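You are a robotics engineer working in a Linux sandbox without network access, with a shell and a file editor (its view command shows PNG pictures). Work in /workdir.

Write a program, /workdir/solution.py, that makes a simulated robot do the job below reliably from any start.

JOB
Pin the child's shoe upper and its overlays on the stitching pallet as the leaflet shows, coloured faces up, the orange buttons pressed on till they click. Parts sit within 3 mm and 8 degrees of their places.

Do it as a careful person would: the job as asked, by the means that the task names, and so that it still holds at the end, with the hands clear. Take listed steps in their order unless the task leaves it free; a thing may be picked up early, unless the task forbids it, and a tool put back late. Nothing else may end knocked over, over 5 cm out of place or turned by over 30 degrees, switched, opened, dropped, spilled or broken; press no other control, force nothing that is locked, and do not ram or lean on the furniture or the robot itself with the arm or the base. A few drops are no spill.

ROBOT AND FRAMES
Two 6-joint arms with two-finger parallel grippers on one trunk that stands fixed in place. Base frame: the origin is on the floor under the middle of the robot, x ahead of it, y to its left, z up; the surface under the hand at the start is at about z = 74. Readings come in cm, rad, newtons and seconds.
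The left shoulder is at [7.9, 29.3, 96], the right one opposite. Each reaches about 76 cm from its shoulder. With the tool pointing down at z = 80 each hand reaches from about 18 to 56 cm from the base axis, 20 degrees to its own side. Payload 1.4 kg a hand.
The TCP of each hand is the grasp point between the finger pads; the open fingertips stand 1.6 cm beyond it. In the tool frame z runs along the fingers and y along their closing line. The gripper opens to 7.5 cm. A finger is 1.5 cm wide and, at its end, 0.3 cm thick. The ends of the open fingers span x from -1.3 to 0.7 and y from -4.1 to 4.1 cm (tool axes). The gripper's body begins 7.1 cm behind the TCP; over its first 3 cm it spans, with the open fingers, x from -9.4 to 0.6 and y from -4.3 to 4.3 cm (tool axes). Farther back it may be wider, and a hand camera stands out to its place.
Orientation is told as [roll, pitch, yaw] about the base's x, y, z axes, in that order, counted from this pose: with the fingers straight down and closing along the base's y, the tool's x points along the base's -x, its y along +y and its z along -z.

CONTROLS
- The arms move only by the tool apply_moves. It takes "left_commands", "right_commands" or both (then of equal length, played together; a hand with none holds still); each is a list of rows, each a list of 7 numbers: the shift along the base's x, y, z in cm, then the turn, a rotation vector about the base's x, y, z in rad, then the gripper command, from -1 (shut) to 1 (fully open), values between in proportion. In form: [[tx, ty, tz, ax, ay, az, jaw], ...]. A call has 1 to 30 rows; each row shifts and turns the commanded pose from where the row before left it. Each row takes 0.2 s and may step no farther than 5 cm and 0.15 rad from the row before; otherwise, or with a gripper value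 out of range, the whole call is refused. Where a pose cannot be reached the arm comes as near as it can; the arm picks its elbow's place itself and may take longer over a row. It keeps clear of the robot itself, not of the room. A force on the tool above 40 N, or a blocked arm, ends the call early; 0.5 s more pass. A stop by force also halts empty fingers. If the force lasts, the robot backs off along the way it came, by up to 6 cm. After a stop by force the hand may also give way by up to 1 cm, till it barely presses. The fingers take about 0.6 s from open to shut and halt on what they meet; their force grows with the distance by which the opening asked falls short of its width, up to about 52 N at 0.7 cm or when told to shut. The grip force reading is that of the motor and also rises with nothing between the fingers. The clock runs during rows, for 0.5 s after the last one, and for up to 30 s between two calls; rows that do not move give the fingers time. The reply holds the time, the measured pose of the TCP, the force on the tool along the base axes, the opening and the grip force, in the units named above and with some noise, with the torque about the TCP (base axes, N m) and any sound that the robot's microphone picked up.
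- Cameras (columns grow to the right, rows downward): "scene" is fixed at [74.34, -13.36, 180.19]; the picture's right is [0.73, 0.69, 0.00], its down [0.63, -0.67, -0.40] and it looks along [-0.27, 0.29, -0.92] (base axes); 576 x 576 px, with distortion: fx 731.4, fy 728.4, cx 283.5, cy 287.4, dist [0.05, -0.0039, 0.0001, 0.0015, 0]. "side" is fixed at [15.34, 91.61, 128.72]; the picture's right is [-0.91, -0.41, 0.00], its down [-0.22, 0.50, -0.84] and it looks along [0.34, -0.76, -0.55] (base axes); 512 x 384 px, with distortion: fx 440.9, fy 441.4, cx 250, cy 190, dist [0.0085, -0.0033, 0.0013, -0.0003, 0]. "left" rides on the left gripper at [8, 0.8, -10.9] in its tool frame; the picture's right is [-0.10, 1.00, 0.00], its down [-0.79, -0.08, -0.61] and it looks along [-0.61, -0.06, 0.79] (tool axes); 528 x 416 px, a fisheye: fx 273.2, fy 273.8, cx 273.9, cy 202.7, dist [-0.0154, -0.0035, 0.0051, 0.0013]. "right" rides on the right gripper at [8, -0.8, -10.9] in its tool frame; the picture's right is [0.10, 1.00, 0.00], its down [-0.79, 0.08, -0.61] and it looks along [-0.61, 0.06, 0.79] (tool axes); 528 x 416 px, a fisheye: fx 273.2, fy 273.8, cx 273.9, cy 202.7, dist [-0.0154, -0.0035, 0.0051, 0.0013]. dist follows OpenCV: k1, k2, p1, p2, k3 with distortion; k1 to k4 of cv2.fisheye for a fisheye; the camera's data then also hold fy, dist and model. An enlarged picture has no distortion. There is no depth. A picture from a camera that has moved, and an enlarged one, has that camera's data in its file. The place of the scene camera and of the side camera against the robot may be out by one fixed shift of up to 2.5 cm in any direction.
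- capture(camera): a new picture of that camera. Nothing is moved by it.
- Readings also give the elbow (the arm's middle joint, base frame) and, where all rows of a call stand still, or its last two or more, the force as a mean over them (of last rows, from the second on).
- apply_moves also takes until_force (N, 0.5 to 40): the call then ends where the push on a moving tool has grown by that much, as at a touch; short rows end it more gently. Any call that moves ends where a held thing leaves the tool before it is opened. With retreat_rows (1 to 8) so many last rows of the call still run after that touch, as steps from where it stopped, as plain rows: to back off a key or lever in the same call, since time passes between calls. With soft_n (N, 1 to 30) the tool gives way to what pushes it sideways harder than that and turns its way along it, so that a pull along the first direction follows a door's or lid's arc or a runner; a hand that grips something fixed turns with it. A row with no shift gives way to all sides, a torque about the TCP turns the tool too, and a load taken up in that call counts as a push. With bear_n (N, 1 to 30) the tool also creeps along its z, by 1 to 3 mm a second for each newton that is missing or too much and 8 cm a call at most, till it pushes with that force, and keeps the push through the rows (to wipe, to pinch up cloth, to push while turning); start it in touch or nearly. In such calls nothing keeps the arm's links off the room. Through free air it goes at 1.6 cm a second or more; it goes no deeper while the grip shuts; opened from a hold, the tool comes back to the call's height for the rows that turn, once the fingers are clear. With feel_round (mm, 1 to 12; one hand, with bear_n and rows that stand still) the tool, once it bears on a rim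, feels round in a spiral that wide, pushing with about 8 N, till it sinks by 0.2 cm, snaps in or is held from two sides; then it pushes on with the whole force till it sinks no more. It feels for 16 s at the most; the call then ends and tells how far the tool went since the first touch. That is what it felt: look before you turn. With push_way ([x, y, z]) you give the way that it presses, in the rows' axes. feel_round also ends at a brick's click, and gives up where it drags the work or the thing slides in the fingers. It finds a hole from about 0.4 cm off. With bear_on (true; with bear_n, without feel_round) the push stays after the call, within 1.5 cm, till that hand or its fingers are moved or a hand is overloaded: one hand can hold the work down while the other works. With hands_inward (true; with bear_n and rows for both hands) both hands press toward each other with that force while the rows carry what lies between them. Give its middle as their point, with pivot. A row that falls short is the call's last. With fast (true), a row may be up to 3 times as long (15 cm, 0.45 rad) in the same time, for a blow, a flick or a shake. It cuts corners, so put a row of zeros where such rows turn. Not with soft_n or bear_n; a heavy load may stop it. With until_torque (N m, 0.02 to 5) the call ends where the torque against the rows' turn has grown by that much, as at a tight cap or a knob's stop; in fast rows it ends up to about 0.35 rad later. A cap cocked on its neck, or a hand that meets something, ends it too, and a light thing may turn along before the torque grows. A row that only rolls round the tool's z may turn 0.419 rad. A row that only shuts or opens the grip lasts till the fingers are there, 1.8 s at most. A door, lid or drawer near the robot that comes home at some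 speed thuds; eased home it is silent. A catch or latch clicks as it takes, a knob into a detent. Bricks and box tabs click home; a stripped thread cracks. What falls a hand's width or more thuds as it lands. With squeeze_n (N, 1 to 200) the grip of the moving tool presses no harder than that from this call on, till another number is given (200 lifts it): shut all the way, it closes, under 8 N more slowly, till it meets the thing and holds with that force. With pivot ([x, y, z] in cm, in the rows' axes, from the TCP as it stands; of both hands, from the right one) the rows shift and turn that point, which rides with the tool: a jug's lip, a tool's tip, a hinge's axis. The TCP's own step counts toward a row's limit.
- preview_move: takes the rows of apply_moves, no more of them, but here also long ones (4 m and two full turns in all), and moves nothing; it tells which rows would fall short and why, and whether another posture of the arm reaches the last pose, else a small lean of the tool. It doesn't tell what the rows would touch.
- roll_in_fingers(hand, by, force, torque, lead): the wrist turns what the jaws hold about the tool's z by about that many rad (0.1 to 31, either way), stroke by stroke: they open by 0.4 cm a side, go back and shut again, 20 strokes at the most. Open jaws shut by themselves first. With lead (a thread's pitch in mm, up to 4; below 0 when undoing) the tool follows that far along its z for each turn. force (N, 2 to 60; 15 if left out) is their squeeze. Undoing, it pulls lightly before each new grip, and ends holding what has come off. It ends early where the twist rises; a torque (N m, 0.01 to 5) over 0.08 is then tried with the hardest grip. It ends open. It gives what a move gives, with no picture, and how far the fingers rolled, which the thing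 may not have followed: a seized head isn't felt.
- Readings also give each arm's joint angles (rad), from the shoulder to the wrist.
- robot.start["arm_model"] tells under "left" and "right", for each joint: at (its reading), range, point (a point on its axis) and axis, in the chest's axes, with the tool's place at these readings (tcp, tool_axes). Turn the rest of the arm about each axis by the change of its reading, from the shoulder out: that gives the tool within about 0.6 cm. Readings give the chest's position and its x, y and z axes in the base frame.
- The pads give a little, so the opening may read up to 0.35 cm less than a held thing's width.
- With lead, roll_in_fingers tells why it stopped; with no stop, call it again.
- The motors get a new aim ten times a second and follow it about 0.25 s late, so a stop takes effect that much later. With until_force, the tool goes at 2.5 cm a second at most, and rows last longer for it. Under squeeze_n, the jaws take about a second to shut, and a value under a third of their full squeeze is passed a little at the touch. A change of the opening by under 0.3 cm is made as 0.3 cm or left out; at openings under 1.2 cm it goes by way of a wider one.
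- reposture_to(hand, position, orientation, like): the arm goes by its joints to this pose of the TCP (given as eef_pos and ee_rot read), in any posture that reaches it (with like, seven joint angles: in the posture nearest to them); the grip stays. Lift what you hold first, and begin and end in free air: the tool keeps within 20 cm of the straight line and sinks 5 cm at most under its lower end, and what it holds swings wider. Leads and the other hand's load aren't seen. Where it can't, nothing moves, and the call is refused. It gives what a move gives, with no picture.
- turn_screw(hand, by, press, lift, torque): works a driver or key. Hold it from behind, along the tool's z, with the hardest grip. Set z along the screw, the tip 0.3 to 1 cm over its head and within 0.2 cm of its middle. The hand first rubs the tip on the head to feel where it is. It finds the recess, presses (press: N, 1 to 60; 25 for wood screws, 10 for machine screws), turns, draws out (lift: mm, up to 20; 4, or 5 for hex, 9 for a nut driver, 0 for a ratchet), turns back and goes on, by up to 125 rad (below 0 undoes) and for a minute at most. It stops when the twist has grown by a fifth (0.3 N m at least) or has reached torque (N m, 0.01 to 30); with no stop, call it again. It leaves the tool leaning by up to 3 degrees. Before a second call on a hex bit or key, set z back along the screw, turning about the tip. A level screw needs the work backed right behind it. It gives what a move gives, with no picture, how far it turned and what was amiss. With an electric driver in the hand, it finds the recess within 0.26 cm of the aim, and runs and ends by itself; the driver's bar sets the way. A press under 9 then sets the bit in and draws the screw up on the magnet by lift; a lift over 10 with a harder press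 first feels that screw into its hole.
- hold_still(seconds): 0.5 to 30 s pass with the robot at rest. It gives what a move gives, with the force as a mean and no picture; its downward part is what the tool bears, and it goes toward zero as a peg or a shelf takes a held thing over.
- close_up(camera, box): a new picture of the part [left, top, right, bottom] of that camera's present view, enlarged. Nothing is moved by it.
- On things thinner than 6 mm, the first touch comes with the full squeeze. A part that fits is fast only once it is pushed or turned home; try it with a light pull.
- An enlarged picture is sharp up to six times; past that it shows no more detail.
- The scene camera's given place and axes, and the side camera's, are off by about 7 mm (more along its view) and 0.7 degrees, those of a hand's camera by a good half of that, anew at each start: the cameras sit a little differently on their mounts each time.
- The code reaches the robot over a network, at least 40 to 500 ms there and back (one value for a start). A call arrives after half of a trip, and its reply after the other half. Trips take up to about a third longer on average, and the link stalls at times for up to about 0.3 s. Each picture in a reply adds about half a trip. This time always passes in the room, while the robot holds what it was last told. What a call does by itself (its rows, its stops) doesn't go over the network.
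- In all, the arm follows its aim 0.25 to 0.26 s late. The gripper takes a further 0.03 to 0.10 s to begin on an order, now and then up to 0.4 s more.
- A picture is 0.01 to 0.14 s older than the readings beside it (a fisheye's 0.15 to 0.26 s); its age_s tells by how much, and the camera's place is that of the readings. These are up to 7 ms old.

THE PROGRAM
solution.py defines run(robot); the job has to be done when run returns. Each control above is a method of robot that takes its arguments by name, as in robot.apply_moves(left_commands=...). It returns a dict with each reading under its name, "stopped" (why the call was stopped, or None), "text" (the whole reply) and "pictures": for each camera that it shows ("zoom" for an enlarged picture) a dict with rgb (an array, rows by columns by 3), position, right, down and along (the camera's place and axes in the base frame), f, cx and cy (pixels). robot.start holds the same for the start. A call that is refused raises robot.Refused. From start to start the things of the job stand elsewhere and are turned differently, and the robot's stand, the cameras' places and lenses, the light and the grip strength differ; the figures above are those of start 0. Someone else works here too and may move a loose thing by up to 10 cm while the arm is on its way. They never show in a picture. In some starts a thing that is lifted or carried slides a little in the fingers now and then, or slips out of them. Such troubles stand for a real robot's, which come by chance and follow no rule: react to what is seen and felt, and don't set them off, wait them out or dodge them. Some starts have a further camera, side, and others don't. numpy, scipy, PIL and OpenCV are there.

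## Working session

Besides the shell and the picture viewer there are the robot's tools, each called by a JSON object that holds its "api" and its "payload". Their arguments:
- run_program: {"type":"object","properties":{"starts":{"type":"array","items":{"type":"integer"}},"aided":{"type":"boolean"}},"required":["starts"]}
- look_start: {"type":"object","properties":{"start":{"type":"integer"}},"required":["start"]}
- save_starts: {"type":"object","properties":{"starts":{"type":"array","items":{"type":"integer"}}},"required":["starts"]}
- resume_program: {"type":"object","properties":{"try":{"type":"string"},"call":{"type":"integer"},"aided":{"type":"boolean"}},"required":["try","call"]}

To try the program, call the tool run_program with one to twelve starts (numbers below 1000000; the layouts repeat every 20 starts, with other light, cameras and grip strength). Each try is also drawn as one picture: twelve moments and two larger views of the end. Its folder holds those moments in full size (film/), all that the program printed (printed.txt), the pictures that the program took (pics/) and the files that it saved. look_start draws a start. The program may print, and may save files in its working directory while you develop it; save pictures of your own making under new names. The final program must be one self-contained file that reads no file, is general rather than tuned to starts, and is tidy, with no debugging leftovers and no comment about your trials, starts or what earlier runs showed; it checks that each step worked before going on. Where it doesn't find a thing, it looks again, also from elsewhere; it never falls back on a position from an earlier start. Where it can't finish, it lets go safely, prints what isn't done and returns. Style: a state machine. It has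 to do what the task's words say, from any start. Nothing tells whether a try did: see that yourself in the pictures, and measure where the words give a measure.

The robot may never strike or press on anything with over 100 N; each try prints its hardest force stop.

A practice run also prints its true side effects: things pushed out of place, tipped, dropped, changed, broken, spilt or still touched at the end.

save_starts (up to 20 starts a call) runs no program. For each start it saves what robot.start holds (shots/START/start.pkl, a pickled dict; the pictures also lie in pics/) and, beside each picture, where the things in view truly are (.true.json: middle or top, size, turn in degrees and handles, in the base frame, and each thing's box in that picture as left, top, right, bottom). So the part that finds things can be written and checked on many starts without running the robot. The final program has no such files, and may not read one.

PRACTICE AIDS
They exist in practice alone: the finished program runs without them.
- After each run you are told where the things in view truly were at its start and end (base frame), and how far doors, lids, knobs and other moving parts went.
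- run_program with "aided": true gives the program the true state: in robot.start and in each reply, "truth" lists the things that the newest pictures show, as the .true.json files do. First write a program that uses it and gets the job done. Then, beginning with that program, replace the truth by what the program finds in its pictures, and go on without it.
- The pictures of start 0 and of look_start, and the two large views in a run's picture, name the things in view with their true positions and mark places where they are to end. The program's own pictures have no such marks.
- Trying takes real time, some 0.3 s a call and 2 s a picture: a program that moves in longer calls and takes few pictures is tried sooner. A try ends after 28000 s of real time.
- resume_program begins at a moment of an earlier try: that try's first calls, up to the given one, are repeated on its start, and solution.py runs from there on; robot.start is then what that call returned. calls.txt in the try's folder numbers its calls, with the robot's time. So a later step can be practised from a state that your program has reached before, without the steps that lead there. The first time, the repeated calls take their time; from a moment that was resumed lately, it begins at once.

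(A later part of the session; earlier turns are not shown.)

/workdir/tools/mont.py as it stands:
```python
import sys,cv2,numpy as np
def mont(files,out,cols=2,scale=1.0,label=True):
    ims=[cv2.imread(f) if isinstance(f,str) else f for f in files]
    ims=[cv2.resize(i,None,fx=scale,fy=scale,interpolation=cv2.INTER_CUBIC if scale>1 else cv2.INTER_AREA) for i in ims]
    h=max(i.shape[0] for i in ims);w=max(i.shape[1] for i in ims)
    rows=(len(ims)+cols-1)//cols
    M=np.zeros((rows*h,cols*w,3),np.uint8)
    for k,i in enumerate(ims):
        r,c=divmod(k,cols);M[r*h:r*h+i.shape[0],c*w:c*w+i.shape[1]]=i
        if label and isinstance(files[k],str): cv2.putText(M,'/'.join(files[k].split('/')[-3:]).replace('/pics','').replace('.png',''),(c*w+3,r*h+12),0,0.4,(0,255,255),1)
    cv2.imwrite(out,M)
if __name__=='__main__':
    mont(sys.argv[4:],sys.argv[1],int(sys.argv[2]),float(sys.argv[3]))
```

View /tmp/a.png

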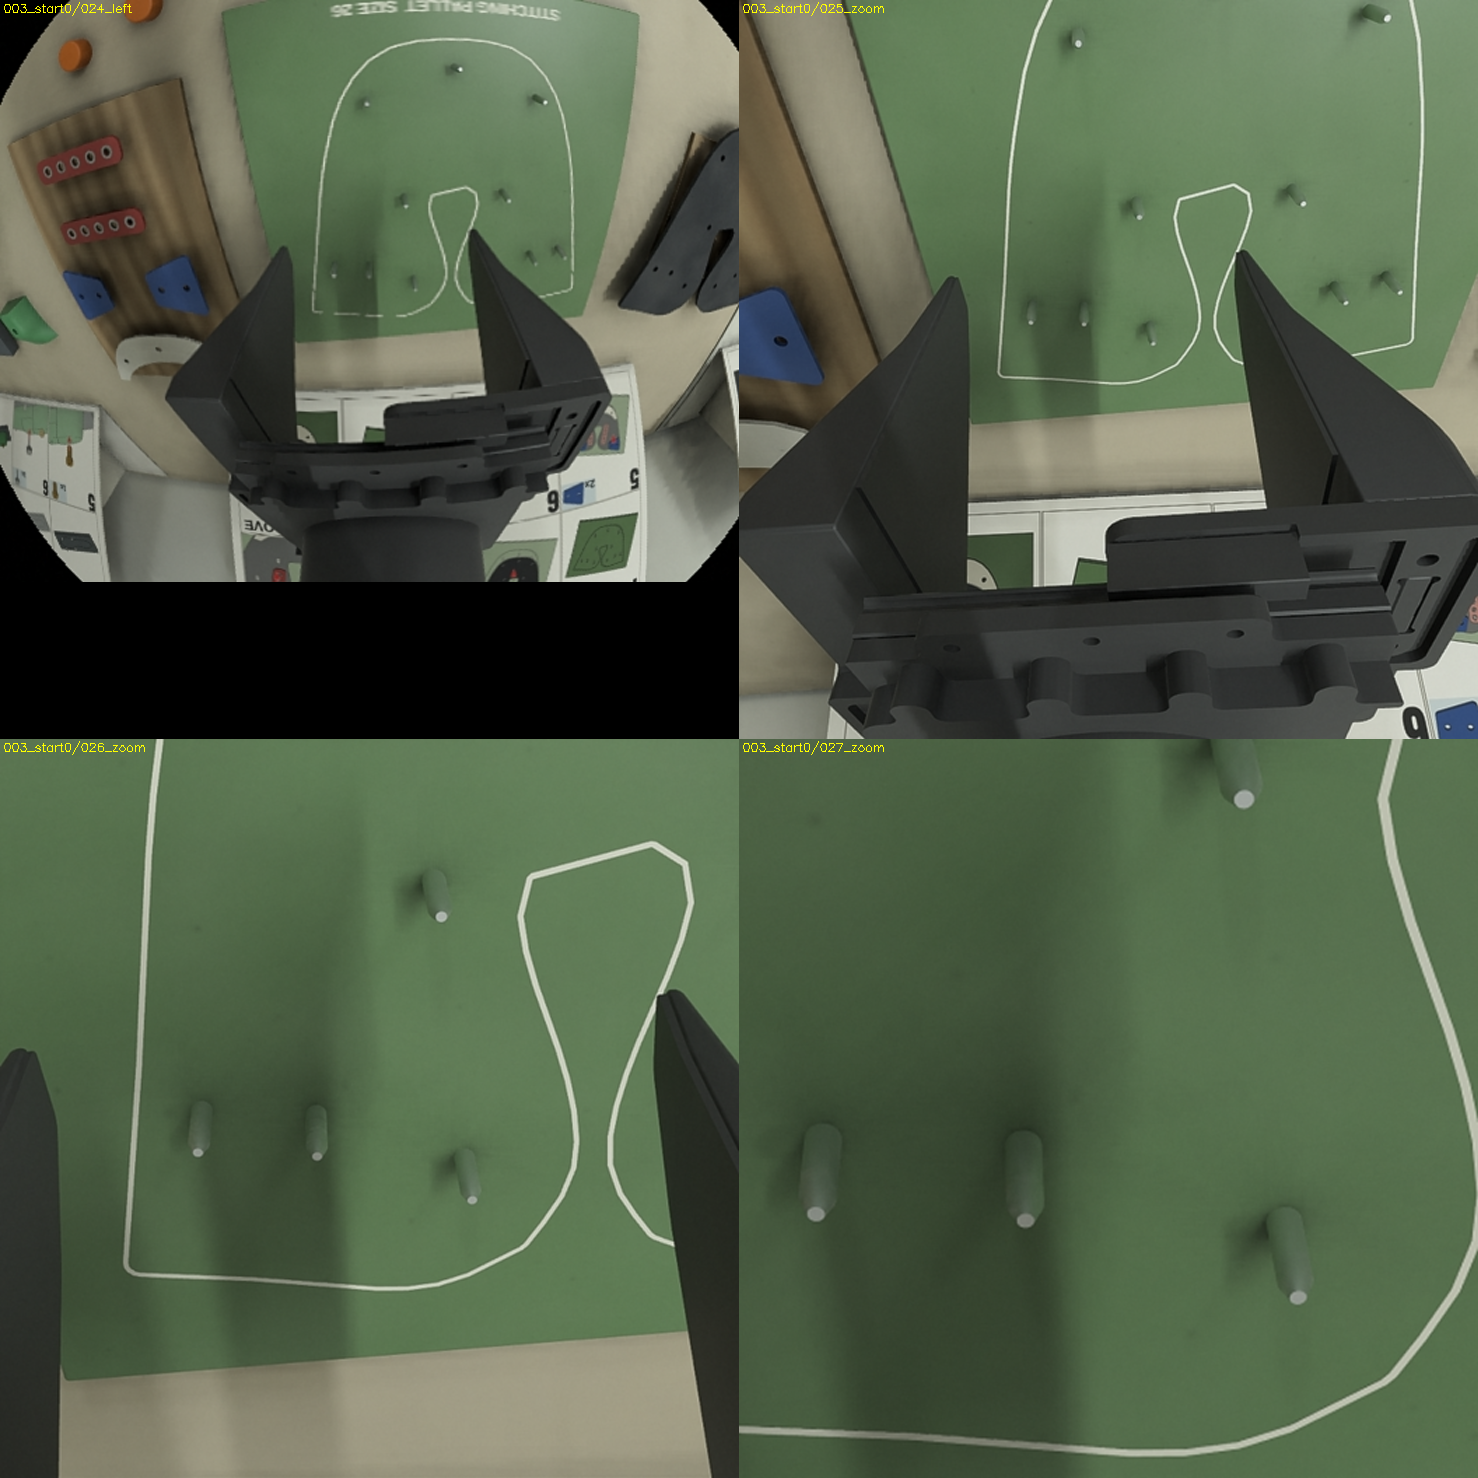

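```bash
cd /workdir; cat > src/kin.py <<'E'
import math

import cv2
import numpy as np
from scipy.spatial.transform import Rotation

UP = np.array([0.0, 0.0, 1.0])
TOOL_DOWN = np.diag([-1.0, 1.0, -1.0])


# ---------------------------------------------------------------- rigid poses

def unit(v):
    return v / np.linalg.norm(v, axis=-1, keepdims=True)


def turn(vector):
    return cv2.Rodrigues(np.asarray(vector, float))[0]


def turn_vector(R):
    return Rotation.from_matrix(R).as_rotvec()


def pose(R=None, p=(0.0, 0.0, 0.0)):
    T = np.eye(4)
    if R is not None:
        T[:3, :3] = R
    T[:3, 3] = p
    return T


def flat_pose(x, y, z, yaw):
    return pose(turn([0, 0, yaw]), (x, y, z))


def inverse(T):
    return pose(T[:3, :3].T, -T[:3, :3].T @ T[:3, 3])


def carry(T, points):
    return np.asarray(points, float) @ T[:3, :3].T + T[:3, 3]


def shifted(T, shift):
    return pose(T[:3, :3], T[:3, 3] + np.asarray(shift, float))


def raised(T, height):
    return shifted(T, (0.0, 0.0, height))


def yaw_of(T):
    return math.atan2(T[1, 0] - T[0, 1], T[0, 0] + T[1, 1])


def tilt_of(T):
    return math.acos(np.clip(T[2, 2], -1, 1))


def wrap(angle):
    return (angle + math.pi) % (2 * math.pi) - math.pi


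def tool_turn(yaw, lean):
    """Tool axes with a level closing line, the fingers leaning towards the heading `yaw`."""
    return turn([0, 0, yaw]) @ turn([0, -lean, 0]) @ TOOL_DOWN


# ---------------------------------------------------------------- arm geometry

class Chain:
    """Closed-form inverse kinematics of one arm, built from the robot's own arm model."""

    def __init__(self, model, chest):
        joints = [0, 1, 3, 4, 5, 6]
        point = np.array(model["point"])[joints] + chest
        axis = np.array(model["axis"])[joints]
        self.limits = np.array(model["range"])[joints]
        home = pose(np.array(model["tool_axes"]).T, np.array(model["tcp"]) + chest)
        wrist = point[5] + axis[5] * ((point[4] - point[5]) @ axis[5])
        self.base = np.array([point[0][0], point[0][1], point[1][2]])
        self.offset = np.linalg.norm((point[1] - point[0])[:2])
        self.upper = np.linalg.norm(point[2] - point[1])
        self.lower = np.linalg.norm(point[3] - point[2])
        self.drop = np.linalg.norm(wrist - point[3])
        self.wrist = carry(inverse(home), wrist)
        out = unit((wrist - self.base) * [1, 1, 0])
        side = np.cross(UP, out)
        self.signs = np.sign([axis[0] @ UP, axis[1] @ side, axis[2] @ side, axis[3] @ side,
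                              axis[4] @ out, axis[5] @ home[:3, 2]])
        self.zero = np.array(model["at"])[joints] - self.signs * self._shape(home)[0]

    def _shape(self, T):
        wrist = carry(T, self.wrist)
        heading = math.atan2(wrist[1] - self.base[1], wrist[0] - self.base[0])
        R = turn([0, 0, -heading]) @ T[:3, :3]
        along = R[:, 2]
        pitch = math.atan2(-along[0], -along[2])
        hinge = np.array([math.cos(pitch), 0.0, -math.sin(pitch)])
        r = math.hypot(*(wrist - self.base)[:2]) - self.offset + self.drop * math.sin(pitch)
        h = wrist[2] - self.base[2] + self.drop * math.cos(pitch)
        span = math.hypot(r, h)
        bend = math.acos(np.clip((span ** 2 - self.upper ** 2 - self.lower ** 2) / (2 * self.upper * self.lower), -1, 1))
        upper = -math.atan2(h, r) - math.atan2(self.lower * math.sin(bend), self.upper + self.lower * math.cos(bend))
        roll = math.atan2(R[:, 1] @ hinge, -R[:, 0] @ hinge)
        angles = [heading, upper, bend, pitch - upper - bend, math.asin(np.clip(along[1], -1, 1)), roll]
        return np.array(angles), self.upper + self.lower - span

    def solve(self, T):
        """Joint angles for a tool pose, and how many cm the arm could still stretch."""
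        angles, spare = self._shape(T)
        return self.zero + self.signs * angles, spare

    def margin(self, T):
        """Room left to the nearest limit, in cm of stretch or tenths of a radian."""
        q, spare = self.solve(T)
        return min(spare, 10 * np.min(np.minimum(q - self.limits[:, 0], self.limits[:, 1] - q)))
E
cat > /tmp/t.py <<'E'
import sys,pickle; sys.path.insert(0,'/workdir/src')
from kin import *
np.set_printoptions(precision=3,suppress=True,linewidth=150)
d=pickle.load(open('/workdir/shots/0/start.pkl','rb'))
ch={s:Chain(d['arm_model'][s],np.array(d['chest position'])) for s in('left','right')}
for s in ch: c=ch[s]; print(c.base,c.offset,c.upper,c.lower,c.drop,c.wrist,c.signs,c.zero)
def T_of(d,s): return pose(Rotation.from_euler('xyz',d[s+'_ee_rot']).as_matrix()@TOOL_DOWN,d[s+'_eef_pos'])
for i in range(0,20,3):
    d=pickle.load(open(f'/workdir/shots/{i}/start.pkl','rb'))
    for s in ch:
        T=T_of(d,s); p=d['pictures'][s]
        C=pose(np.array([p['right'],p['down'],p['along']]).T,p['position'])
        X=inverse(T)@C
        print(i,s,ch[s].solve(T)[0]-np.array(d[s+'_joint angles'])[[0,1,3,4,5,6]],X[:3,3],turn_vector(X[:3,:3]),p['f'],p['cx'],p['cy'],d['arm_model'][s]['point'][0],d['chest position'])
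c=ch['left']
for lean in (0,10,20,25,30,35,40,45):
    out=[]
    for yaw in (0,30,60,90,115):
        rr=[r for r in np.arange(10,80,0.25) if c.margin(pose(tool_turn(np.radians(yaw),np.radians(lean)),(6+r,30,77.0)))>0.3]
        out.append((min(rr),max(rr)) if rr else None)
    print(lean,[None if o is None else (float(o[0]),float(o[1])) for o in out])
E
python3 /tmp/t.py
```

```text
[ 6.01 29.99 95.99] 1.9991998399359678 26.404158763346352 25.220362804686218 7.393356711110235 [ -4.4    -0.001 -16.634] [-1.  1.  1.  1.  1. -1.] [0.    1.571 0.24  1.331 1.571 0.   ]
[  6.01 -30.01  95.99] 1.9996499693696397 26.39869125543916 25.221342153025873 7.398300141286727 [ -4.399  -0.001 -16.629] [ 1.  1.  1.  1. -1.  1.] [-0.     1.571  0.24   1.331  1.571 -0.   ]
0 left [-0.001 -0.001  0.001  0.001 -0.    -0.001] [  8.063   0.759 -10.884] [-0.498 -0.548  1.601] 273.2 273.9 202.7 [6.0, 30.0, -4.09] [0.01, -0.01, 95.99]
0 right [ 0.001  0.    -0.    -0.001  0.    -0.   ] [  8.044  -0.754 -11.005] [-0.533 -0.484  1.416] 273.2 273.9 202.7 [6.0, -30.0, -4.09] [0.01, -0.01, 95.99]
3 left [-0.001 -0.001  0.001 -0.     0.    -0.001] [  7.96    0.744 -10.909] [-0.495 -0.548  1.605] 273.2 273.9 202.7 [6.0, 30.0, -4.09] [-0.01, 0.0, 95.99]
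3 right [ 0.001  0.    -0.002  0.001  0.     0.001] [  8.036  -0.827 -10.935] [-0.532 -0.485  1.417] 273.2 273.9 202.7 [6.0, -30.0, -4.09] [-0.01, 0.0, 95.99]
6 left [-0.    -0.001  0.001 -0.001  0.002  0.001] [  8.067   0.837 -10.9  ] [-0.497 -0.549  1.601] 273.2 273.9 202.7 [6.0, 30.0, -4.09] [0.0, -0.01, 96.01]
6 right [ 0.001  0.001  0.001  0.001 -0.001 -0.001] [  8.027  -0.709 -10.963] [-0.535 -0.485  1.414] 273.2 273.9 202.7 [6.0, -30.0, -4.09] [0.0, -0.01, 96.01]
9 left [ 0.    -0.001 -0.     0.     0.001  0.   ] [  7.958   0.846 -10.88 ] [-0.495 -0.547  1.603] 273.2 273.9 202.7 [6.0, 30.0, -4.09] [-0.01, 0.01, 95.99]
9 right [-0.001  0.001  0.     0.001 -0.     0.001] [  7.963  -0.797 -10.988] [-0.533 -0.485  1.416] 273.2 273.9 202.7 [6.0, -30.0, -4.09] [-0.01, 0.01, 95.99]
12 left [ 0.001  0.    -0.001  0.001 -0.001  0.001] [  8.032   0.859 -10.864] [-0.496 -0.548  1.603] 273.2 273.9 202.7 [6.0, 30.0, -4.09] [0.01, 0.0, 96.02]
12 right [ 0.001 -0.    -0.    -0.001 -0.     0.001] [  7.969  -0.765 -10.982] [-0.531 -0.484  1.416] 273.2 273.9 202.7 [6.0, -30.0, -4.09] [0.01, 0.0, 96.02]
15 left [ 0.    -0.001  0.002 -0.     0.001  0.   ] [  8.058   0.795 -10.91 ] [-0.496 -0.547  1.6  ] 273.2 273.9 202.7 [6.0, 30.0, -4.09] [-0.0, 0.01, 96.0]
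15 right [ 0.    -0.    -0.001  0.001  0.     0.002] [  8.086  -0.748 -10.953] [-0.534 -0.484  1.412] 273.2 273.9 202.7 [6.0, -30.0, -4.09] [-0.0, 0.01, 96.0]
18 left [-0.001 -0.     0.     0.    -0.     0.001] [  7.972   0.775 -10.918] [-0.498 -0.547  1.602] 273.2 273.9 202.7 [6.0, 30.0, -4.09] [0.0, 0.01, 96.01]
18 right [-0.    -0.001  0.001  0.    -0.    -0.   ] [  7.98   -0.828 -10.972] [-0.533 -0.482  1.415] 273.2 273.9 202.7 [6.0, -30.0, -4.09] [0.0, 0.01, 96.01]
0 [(10.0, 48.5), (10.0, 49.0), (10.0, 50.5), (10.0, 52.75), (11.0, 54.75)]
10 [(10.0, 52.75), (10.0, 52.75), (10.0, 52.75), (10.0, 53.0), (10.0, 53.0)]
20 [(14.0, 57.0), (13.25, 56.5), (11.25, 55.0), (10.0, 52.75), None]
25 [(16.25, 59.25), (15.0, 58.25), (11.75, 56.0), (10.0, 52.75), None]
30 [(18.75, 61.25), (17.0, 60.25), (12.0, 57.0), (10.75, 52.5), None]
35 [(21.0, 63.25), (18.75, 62.0), (11.75, 57.75), (14.75, 52.0), None]
40 [(23.25, 65.25), (20.5, 63.5), (10.0, 58.75), (19.5, 51.75), None]
45 [(25.25, 67.0), (22.25, 65.25), (11.0, 59.5), (25.0, 51.25), None]
```

```bash
cd /workdir; cat > src/exp_base.py <<'E'
import pickle, time
np.set_printoptions(precision=3,suppress=True,linewidth=170)
class XHand:
    def __init__(s,robot,name,r):
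        s.robot=robot;s.name=name;s.jaw=1.0
        s.read(r); s.cmd=s.T.copy()
    def read(s,r):
        s.r=r
        s.T=pose(Rotation.from_euler('xyz',r[s.name+'_ee_rot']).as_matrix()@TOOL_DOWN,r[s.name+'_eef_pos']); s.gap=r[s.name+'_finger_gap']
    def rows(s,rows,**k):
        r=s.robot.apply_moves(**{s.name+'_commands':[[float(v) for v in x] for x in rows]},**k); s.read(r)
        if r['stopped']: print('STOP',r['stopped'])
        return r
    def go(s,T,step=3.0,**k):
        d=T[:3,3]-s.cmd[:3,3]; w=turn_vector(T[:3,:3]@s.cmd[:3,:3].T)
        n=max(1,int(math.ceil(max(np.linalg.norm(d)/step,np.linalg.norm(w)/0.14))))
        r=s.rows([[*(d/n),*(w/n),s.jaw]]*n,**k); s.cmd=T.copy()
        return r
    def grip(s,j,**k):
        s.jaw=j; return s.rows([[0,0,0,0,0,0,j]],**k)
LOG=[]
def snap(robot,cam,box=None,hand=None,tag=''):
    r=robot.capture(camera=cam) if box is None else robot.close_up(camera=cam,box=[int(b) for b in box])
    p=dict(list(r['pictures'].values())[0]); p['cam']=cam;p['tag']=tag;p['box']=box
    if hand: p['T']=hand.T.copy();p['gap']=hand.gap;p['cmd']=hand.cmd.copy();p['q']=hand.r[hand.name+'_joint angles']
    LOG.append(p); return p
def save(): pickle.dump(LOG,open('log.pkl','wb'))
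def proj(p,X):
    X=np.atleast_2d(X); R=np.array([p['right'],p['down'],p['along']]); c=(X-p['position'])@R.T
    if p.get('model')=='fisheye':
        r=np.hypot(c[:,0],c[:,1]); th=np.arctan2(r,c[:,2]); k=p['dist']; t=th*(1+k[0]*th**2+k[1]*th**4+k[2]*th**6+k[3]*th**8); xy=c[:,:2]*(t/r)[:,None]
    else:
        xy=c[:,:2]/c[:,2:]
        if 'dist' in p: r2=(xy**2).sum(1,keepdims=True); xy=xy*(1+p['dist'][0]*r2+p['dist'][1]*r2**2)
    return xy*[p['f'],p.get('fy',p['f'])]+[p['cx'],p['cy']]
def truth(r,name): return [t for t in r['truth'] if t['name']==name]
def P(x,y,z,yaw=0,lean=0): return pose(tool_turn(np.radians(yaw),np.radians(lean)),(x,y,z))
E
cat > /tmp/e.py <<'E'
def run(robot):
    s=robot.start; L=XHand(robot,'left',s); R=XHand(robot,'right',s)
    sc=s['pictures']['scene']
    pal=np.array(truth(s,'stitching pallet')[0]['centre']); vamp=np.array(truth(s,'mesh vamp')[0]['centre']); toe=np.array(truth(s,'toe cap')[0]['centre'])
    L.go(P(20,50,98,30)); R.go(P(22,-48,98,-30))
    def z(X,w,tag):
        u=proj(sc,X)[0]; snap(robot,'scene',[u[0]-w/2,u[1]-w/2,u[0]+w/2,u[1]+w/2],tag=tag)
    z(pal,190,'pal'); z(vamp,160,'vamp'); z(toe,120,'toe')
    for t in truth(s,'side panel'): z(np.array(t['centre']),96,'side')
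    z(np.array(truth(s,'eyestay')[0]['centre']),96,'eye')
    def hz(H,tag,boxes):
        H.rows([[0,0,0,0,0,0,H.jaw]])
        snap(robot,H.name,hand=H,tag=tag)
        for b in boxes: snap(robot,H.name,b,hand=H,tag=tag)
    L.go(P(pal[0]-4,pal[1],92,0,-12)); hz(L,'pal',[[140,10,410,280]])
    L.go(P(pal[0]-3,pal[1],82,0,0)); hz(L,'pal',[[120,0,420,300]])
    for j in (0.3,-0.4,-1):
        L.grip(j); hz(L,'fing',[[200,110,340,250]])
    L.grip(1)
    L.go(P(pal[0]-1,pal[1],82,-50,10)); hz(L,'pal',[[120,0,420,300]])
    L.go(P(pal[0],pal[1],82,40,10)); hz(L,'pal',[[120,0,420,300]])
    L.go(P(vamp[0]-3,vamp[1],88,0,0)); hz(L,'vamp',[[140,30,410,300]])
    L.go(P(vamp[0]-1,vamp[1],81,20,15)); hz(L,'vamp',[[120,0,420,300]])
    L.go(P(20,50,98,30))
    e=np.array(truth(s,'eyestay')[0]['centre'])
    R.go(P(e[0],e[1],90,0,5))
    R.go(P(e[0],e[1],81,0,5)); hz(R,'board',[[160,30,380,250],[200,100,340,240]])
    R.go(P(toe[0]-3,toe[1],81,10,30)); hz(R,'board',[[160,100,380,320]])
    for j in (0.3,-0.4,-1):
        R.grip(j); hz(R,'fing',[[200,110,340,250]])
    R.grip(1)
    save()
E
cat src/kin.py src/exp_base.py /tmp/e.py > solution.py
```

```text
(no output)
```

{"api": "run_program", "payload": {"starts": [2,9], "aided": true}}

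```text
start 2: the program ran to its end; ended at 58 s after 69 calls; force stops 0; side effects: none; picture: runs/004_start2/film.png
truly, at the start (base frame, cm): stitching pallet middle [46.5, 16.4, 75.2], turned -84.0 degrees; mesh vamp middle [51.5, 44.7, 75.9], turned -87.0 degrees; toe cap middle [61.8, -8.1, 75.7], turned -88.0 degrees; eyestay middle [48.5, -8.5, 75.7], turned 2.0 degrees; side panel middle [54.1, -3.9, 75.7], turned 92.0 degrees; eyestay middle [43.5, -8.6, 75.7], turned 2.0 degrees; side panel middle [54.4, -12.7, 75.7], turned -88.0 degrees; clamp button middle [44.4, 32.1, 74.6], turned 106.0 degrees; clamp button middle [33.3, 34.7, 74.6], turned -54.0 degrees; clamp button middle [34.9, -0.9, 74.6], turned 133.0 degrees; thumb screw middle [38.0, -46.8, 77.3], turned -90.0 degrees; last thimble middle [38.0, -41.2, 77.3], turned -90.0 degrees; parts block middle [38.0, -44.0, 76.1], turned -90.0 degrees; last heel middle [40.5, -24.0, 77.0], turned -98.0 degrees; last stand middle [52.5, -44.0, 75.7], turned -180.0 degrees; last forepart middle [45.5, -64.3, 76.2], turned -86.0 degrees
truly, at the end (base frame, cm): stitching pallet middle [46.5, 16.4, 75.2], turned -84.0 degrees; mesh vamp middle [51.5, 44.7, 75.9], turned -87.0 degrees; toe cap middle [61.8, -8.1, 75.7], turned -88.0 degrees; eyestay middle [48.5, -8.5, 75.7], turned 2.0 degrees; side panel middle [54.1, -3.9, 75.7], turned 92.0 degrees; eyestay middle [43.5, -8.6, 75.7], turned 2.0 degrees; side panel middle [54.4, -12.7, 75.7], turned -88.0 degrees; clamp button middle [44.4, 32.1, 74.6], turned 106.0 degrees; clamp button middle [33.3, 34.7, 74.6], turned -54.0 degrees; clamp button middle [34.9, -0.9, 74.6], turned 133.0 degrees; overlay board middle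 [53.0, -8.3, 74.8], turned -88.0 degrees; instep block middle [54.3, -24.1, 75.3], turned -84.0 degrees; last heel middle [40.5, -24.0, 77.0], turned -98.0 degrees; cleat middle [37.5, 63.4, 75.7], turned -90.0 degrees; short stud middle [37.5, 68.6, 75.8], turned -90.0 degrees; short stud middle [42.5, 63.4, 75.8], turned -90.0 degrees

start 9: the program ran to its end; ended at 51 s after 69 calls; force stops 0; side effects: none; picture: runs/004_start9/film.png
truly, at the start (base frame, cm): stitching pallet middle [44.0, 6.0, 75.2], turned -89.0 degrees; mesh vamp middle [41.2, 31.0, 75.9], turned -83.0 degrees; toe cap middle [49.4, -19.1, 75.7], turned -87.0 degrees; eyestay middle [36.1, -19.7, 75.7], turned 3.0 degrees; side panel middle [41.6, -15.1, 75.7], turned 93.0 degrees; eyestay middle [31.1, -19.9, 75.7], turned 3.0 degrees; side panel middle [42.0, -23.9, 75.7], turned -87.0 degrees; clamp button middle [55.7, 21.4, 74.6], turned -13.0 degrees; clamp button middle [26.8, 21.8, 74.6], turned -107.0 degrees; clamp button middle [28.7, -4.7, 74.6], turned -115.0 degrees; overlay board middle [40.6, -19.5, 74.8], turned -87.0 degrees; last heel middle [35.5, -34.0, 77.0], turned -98.0 degrees; instep block middle [49.3, -34.1, 75.3], turned -84.0 degrees; vamp rest middle [40.7, 31.0, 74.8], turned -83.0 degrees; last thimble middle [33.0, -51.2, 77.3], turned -90.0 degrees; parts block middle [33.0, -54.0, 76.1], turned -90.0 degrees
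truly, at the end (base frame, cm): stitching pallet middle [42.3, 3.5, 75.2], turned -89.0 degrees; mesh vamp middle [41.2, 31.0, 75.9], turned -83.0 degrees; toe cap middle [49.4, -19.1, 75.7], turned -87.0 degrees; eyestay middle [36.1, -19.7, 75.7], turned 3.0 degrees; side panel middle [41.6, -15.1, 75.7], turned 93.0 degrees; eyestay middle [31.1, -19.9, 75.7], turned 3.0 degrees; side panel middle [42.0, -23.9, 75.7], turned -87.0 degrees; clamp button middle [55.7, 21.4, 74.6], turned -13.0 degrees; clamp button middle [26.8, 21.8, 74.6], turned -107.0 degrees; clamp button middle [28.7, -4.7, 74.6], turned -115.0 degrees; overlay board middle [40.6, -19.5, 74.8], turned -87.0 degrees; instep block middle [49.3, -34.1, 75.3], turned -84.0 degrees; last heel middle [35.5, -34.0, 77.0], turned -98.0 degrees; cleat middle [32.5, 53.4, 75.7], turned -90.0 degrees; short stud middle [32.5, 58.6, 75.8], turned -90.0 degrees; short stud middle [37.5, 53.4, 75.8], turned -90.0 degrees
```

```bash
cd /workdir; ls runs; P=$(ls -d runs/*start2)/pics; python3 tools/mont.py /tmp/a.png 3 1.0 $(ls $P/*zoom.png | head -9);  python3 tools/mont.py /tmp/b.png 3 1.0 $(ls $P/*zoom.png | tail -n +10 | head -12)
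```

```text
002_start0
003_start0
004_start2
004_start9
```

View /tmp/a.png

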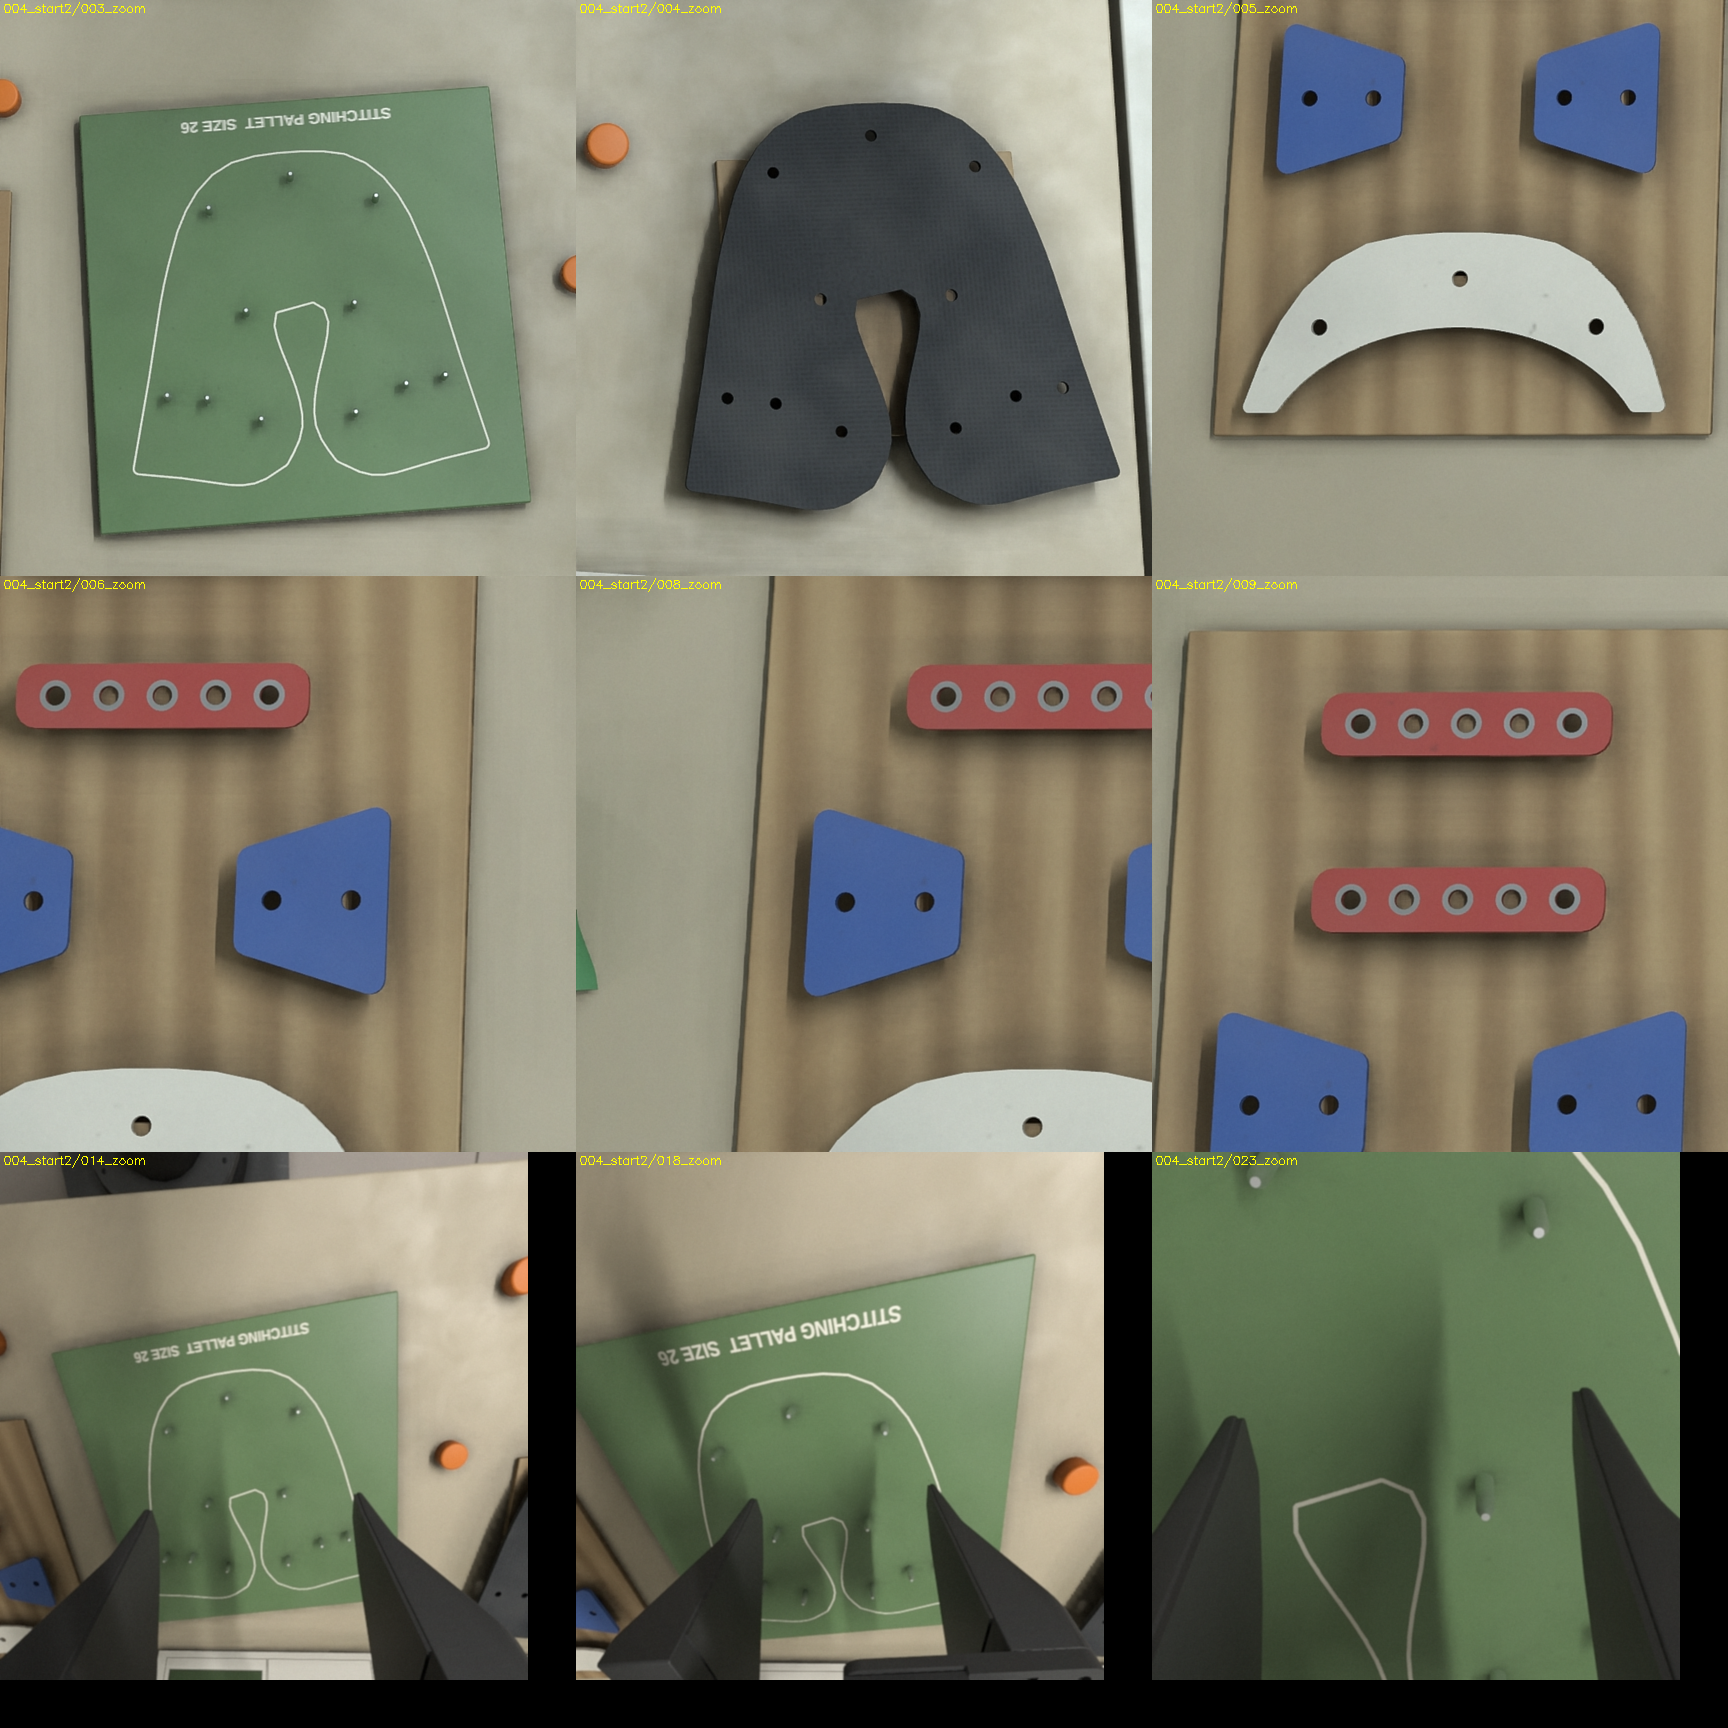

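View /tmp/b.png

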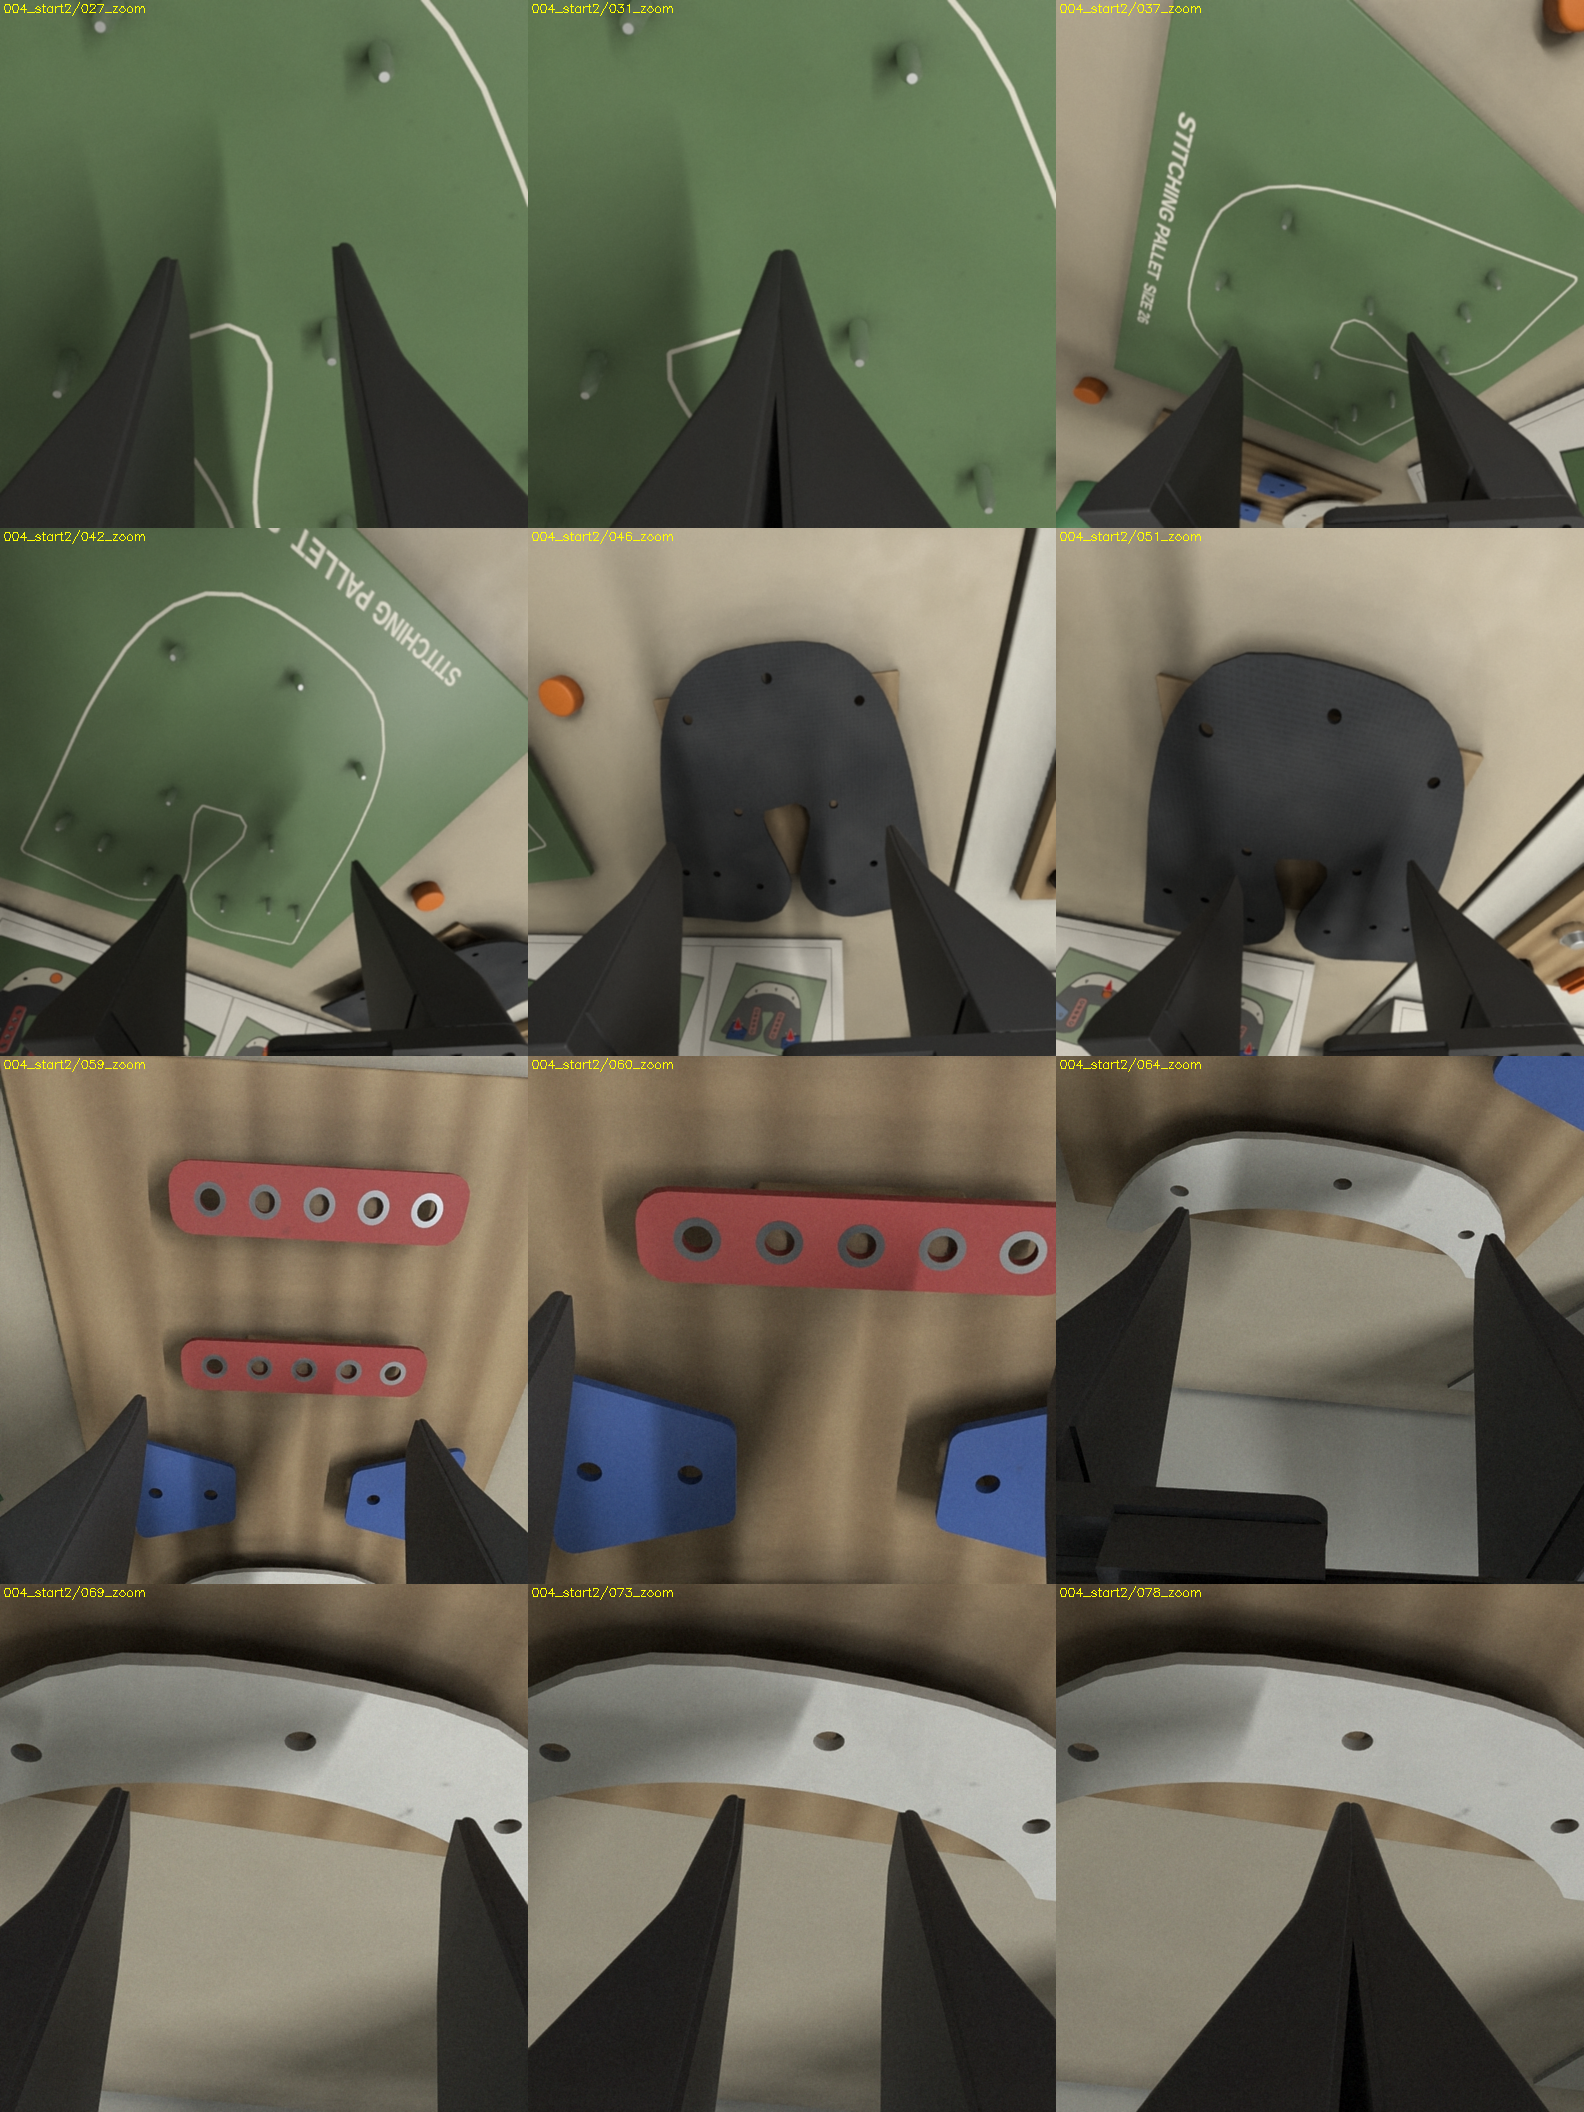

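```bash
cd /workdir
cat > tools/geo1.py <<'E'
import sys,pickle; sys.path.insert(0,'/workdir/src')
from kin import *
from scipy.ndimage import map_coordinates
from scipy.optimize import least_squares
np.set_printoptions(precision=3,suppress=True,linewidth=170)
def samp(im,uv): return map_coordinates(im,[uv[...,1],uv[...,0]],order=1,mode='nearest')
def prj(p,C,X):
    c=carry(inverse(C),X); return c[...,:2]/c[...,2:]*p['f']+[p['cx'],p['cy']]
def back(p,C,uv,z):
    d=np.c_[(uv-[p['cx'],p['cy']])/p['f'],np.ones(len(uv))]@C[:3,:3].T
    return C[:3,3]+d*((z-C[2,3])/d[:,2])[:,None]
def cam(p): return pose(np.array([p['right'],p['down'],p['along']]).T,p['position'])
def rect(p,C,T,half,s):
    g=np.arange(-half,half,1/s); X,Y=np.meshgrid(g,-g)
    uv=prj(p,C,carry(T,np.dstack([X,Y,0*X]))).astype(np.float32)
    return cv2.remap(p['rgb'],uv[...,0],uv[...,1],cv2.INTER_CUBIC)
if __name__=='__main__':
  for run,pal,vamp,toe in (('004_start2',(46.5,16.4,-84),(51.5,44.7,-87),(61.8,-8.1,-88)),('004_start9',(44,6,-89),(41.2,31,-83),(49.4,-19.1,-87))):
    L=pickle.load(open(f'runs/{run}/log.pkl','rb'))
    ims=[]
    for p,(x,y,a),z in zip(L[:3],(pal,vamp,toe),(75,76.1,75.8)):
        ims.append(rect(p,cam(p),flat_pose(x,y,z,np.radians(a)),14,20))
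    cv2.imwrite(f'/tmp/{run}.png',np.hstack(ims)[...,::-1])
E
python3 tools/geo1.py; python3 tools/mont.py /tmp/a.png 1 0.7 /tmp/004_start2.png /tmp/004_start9.png
```

```text
(no output)
```

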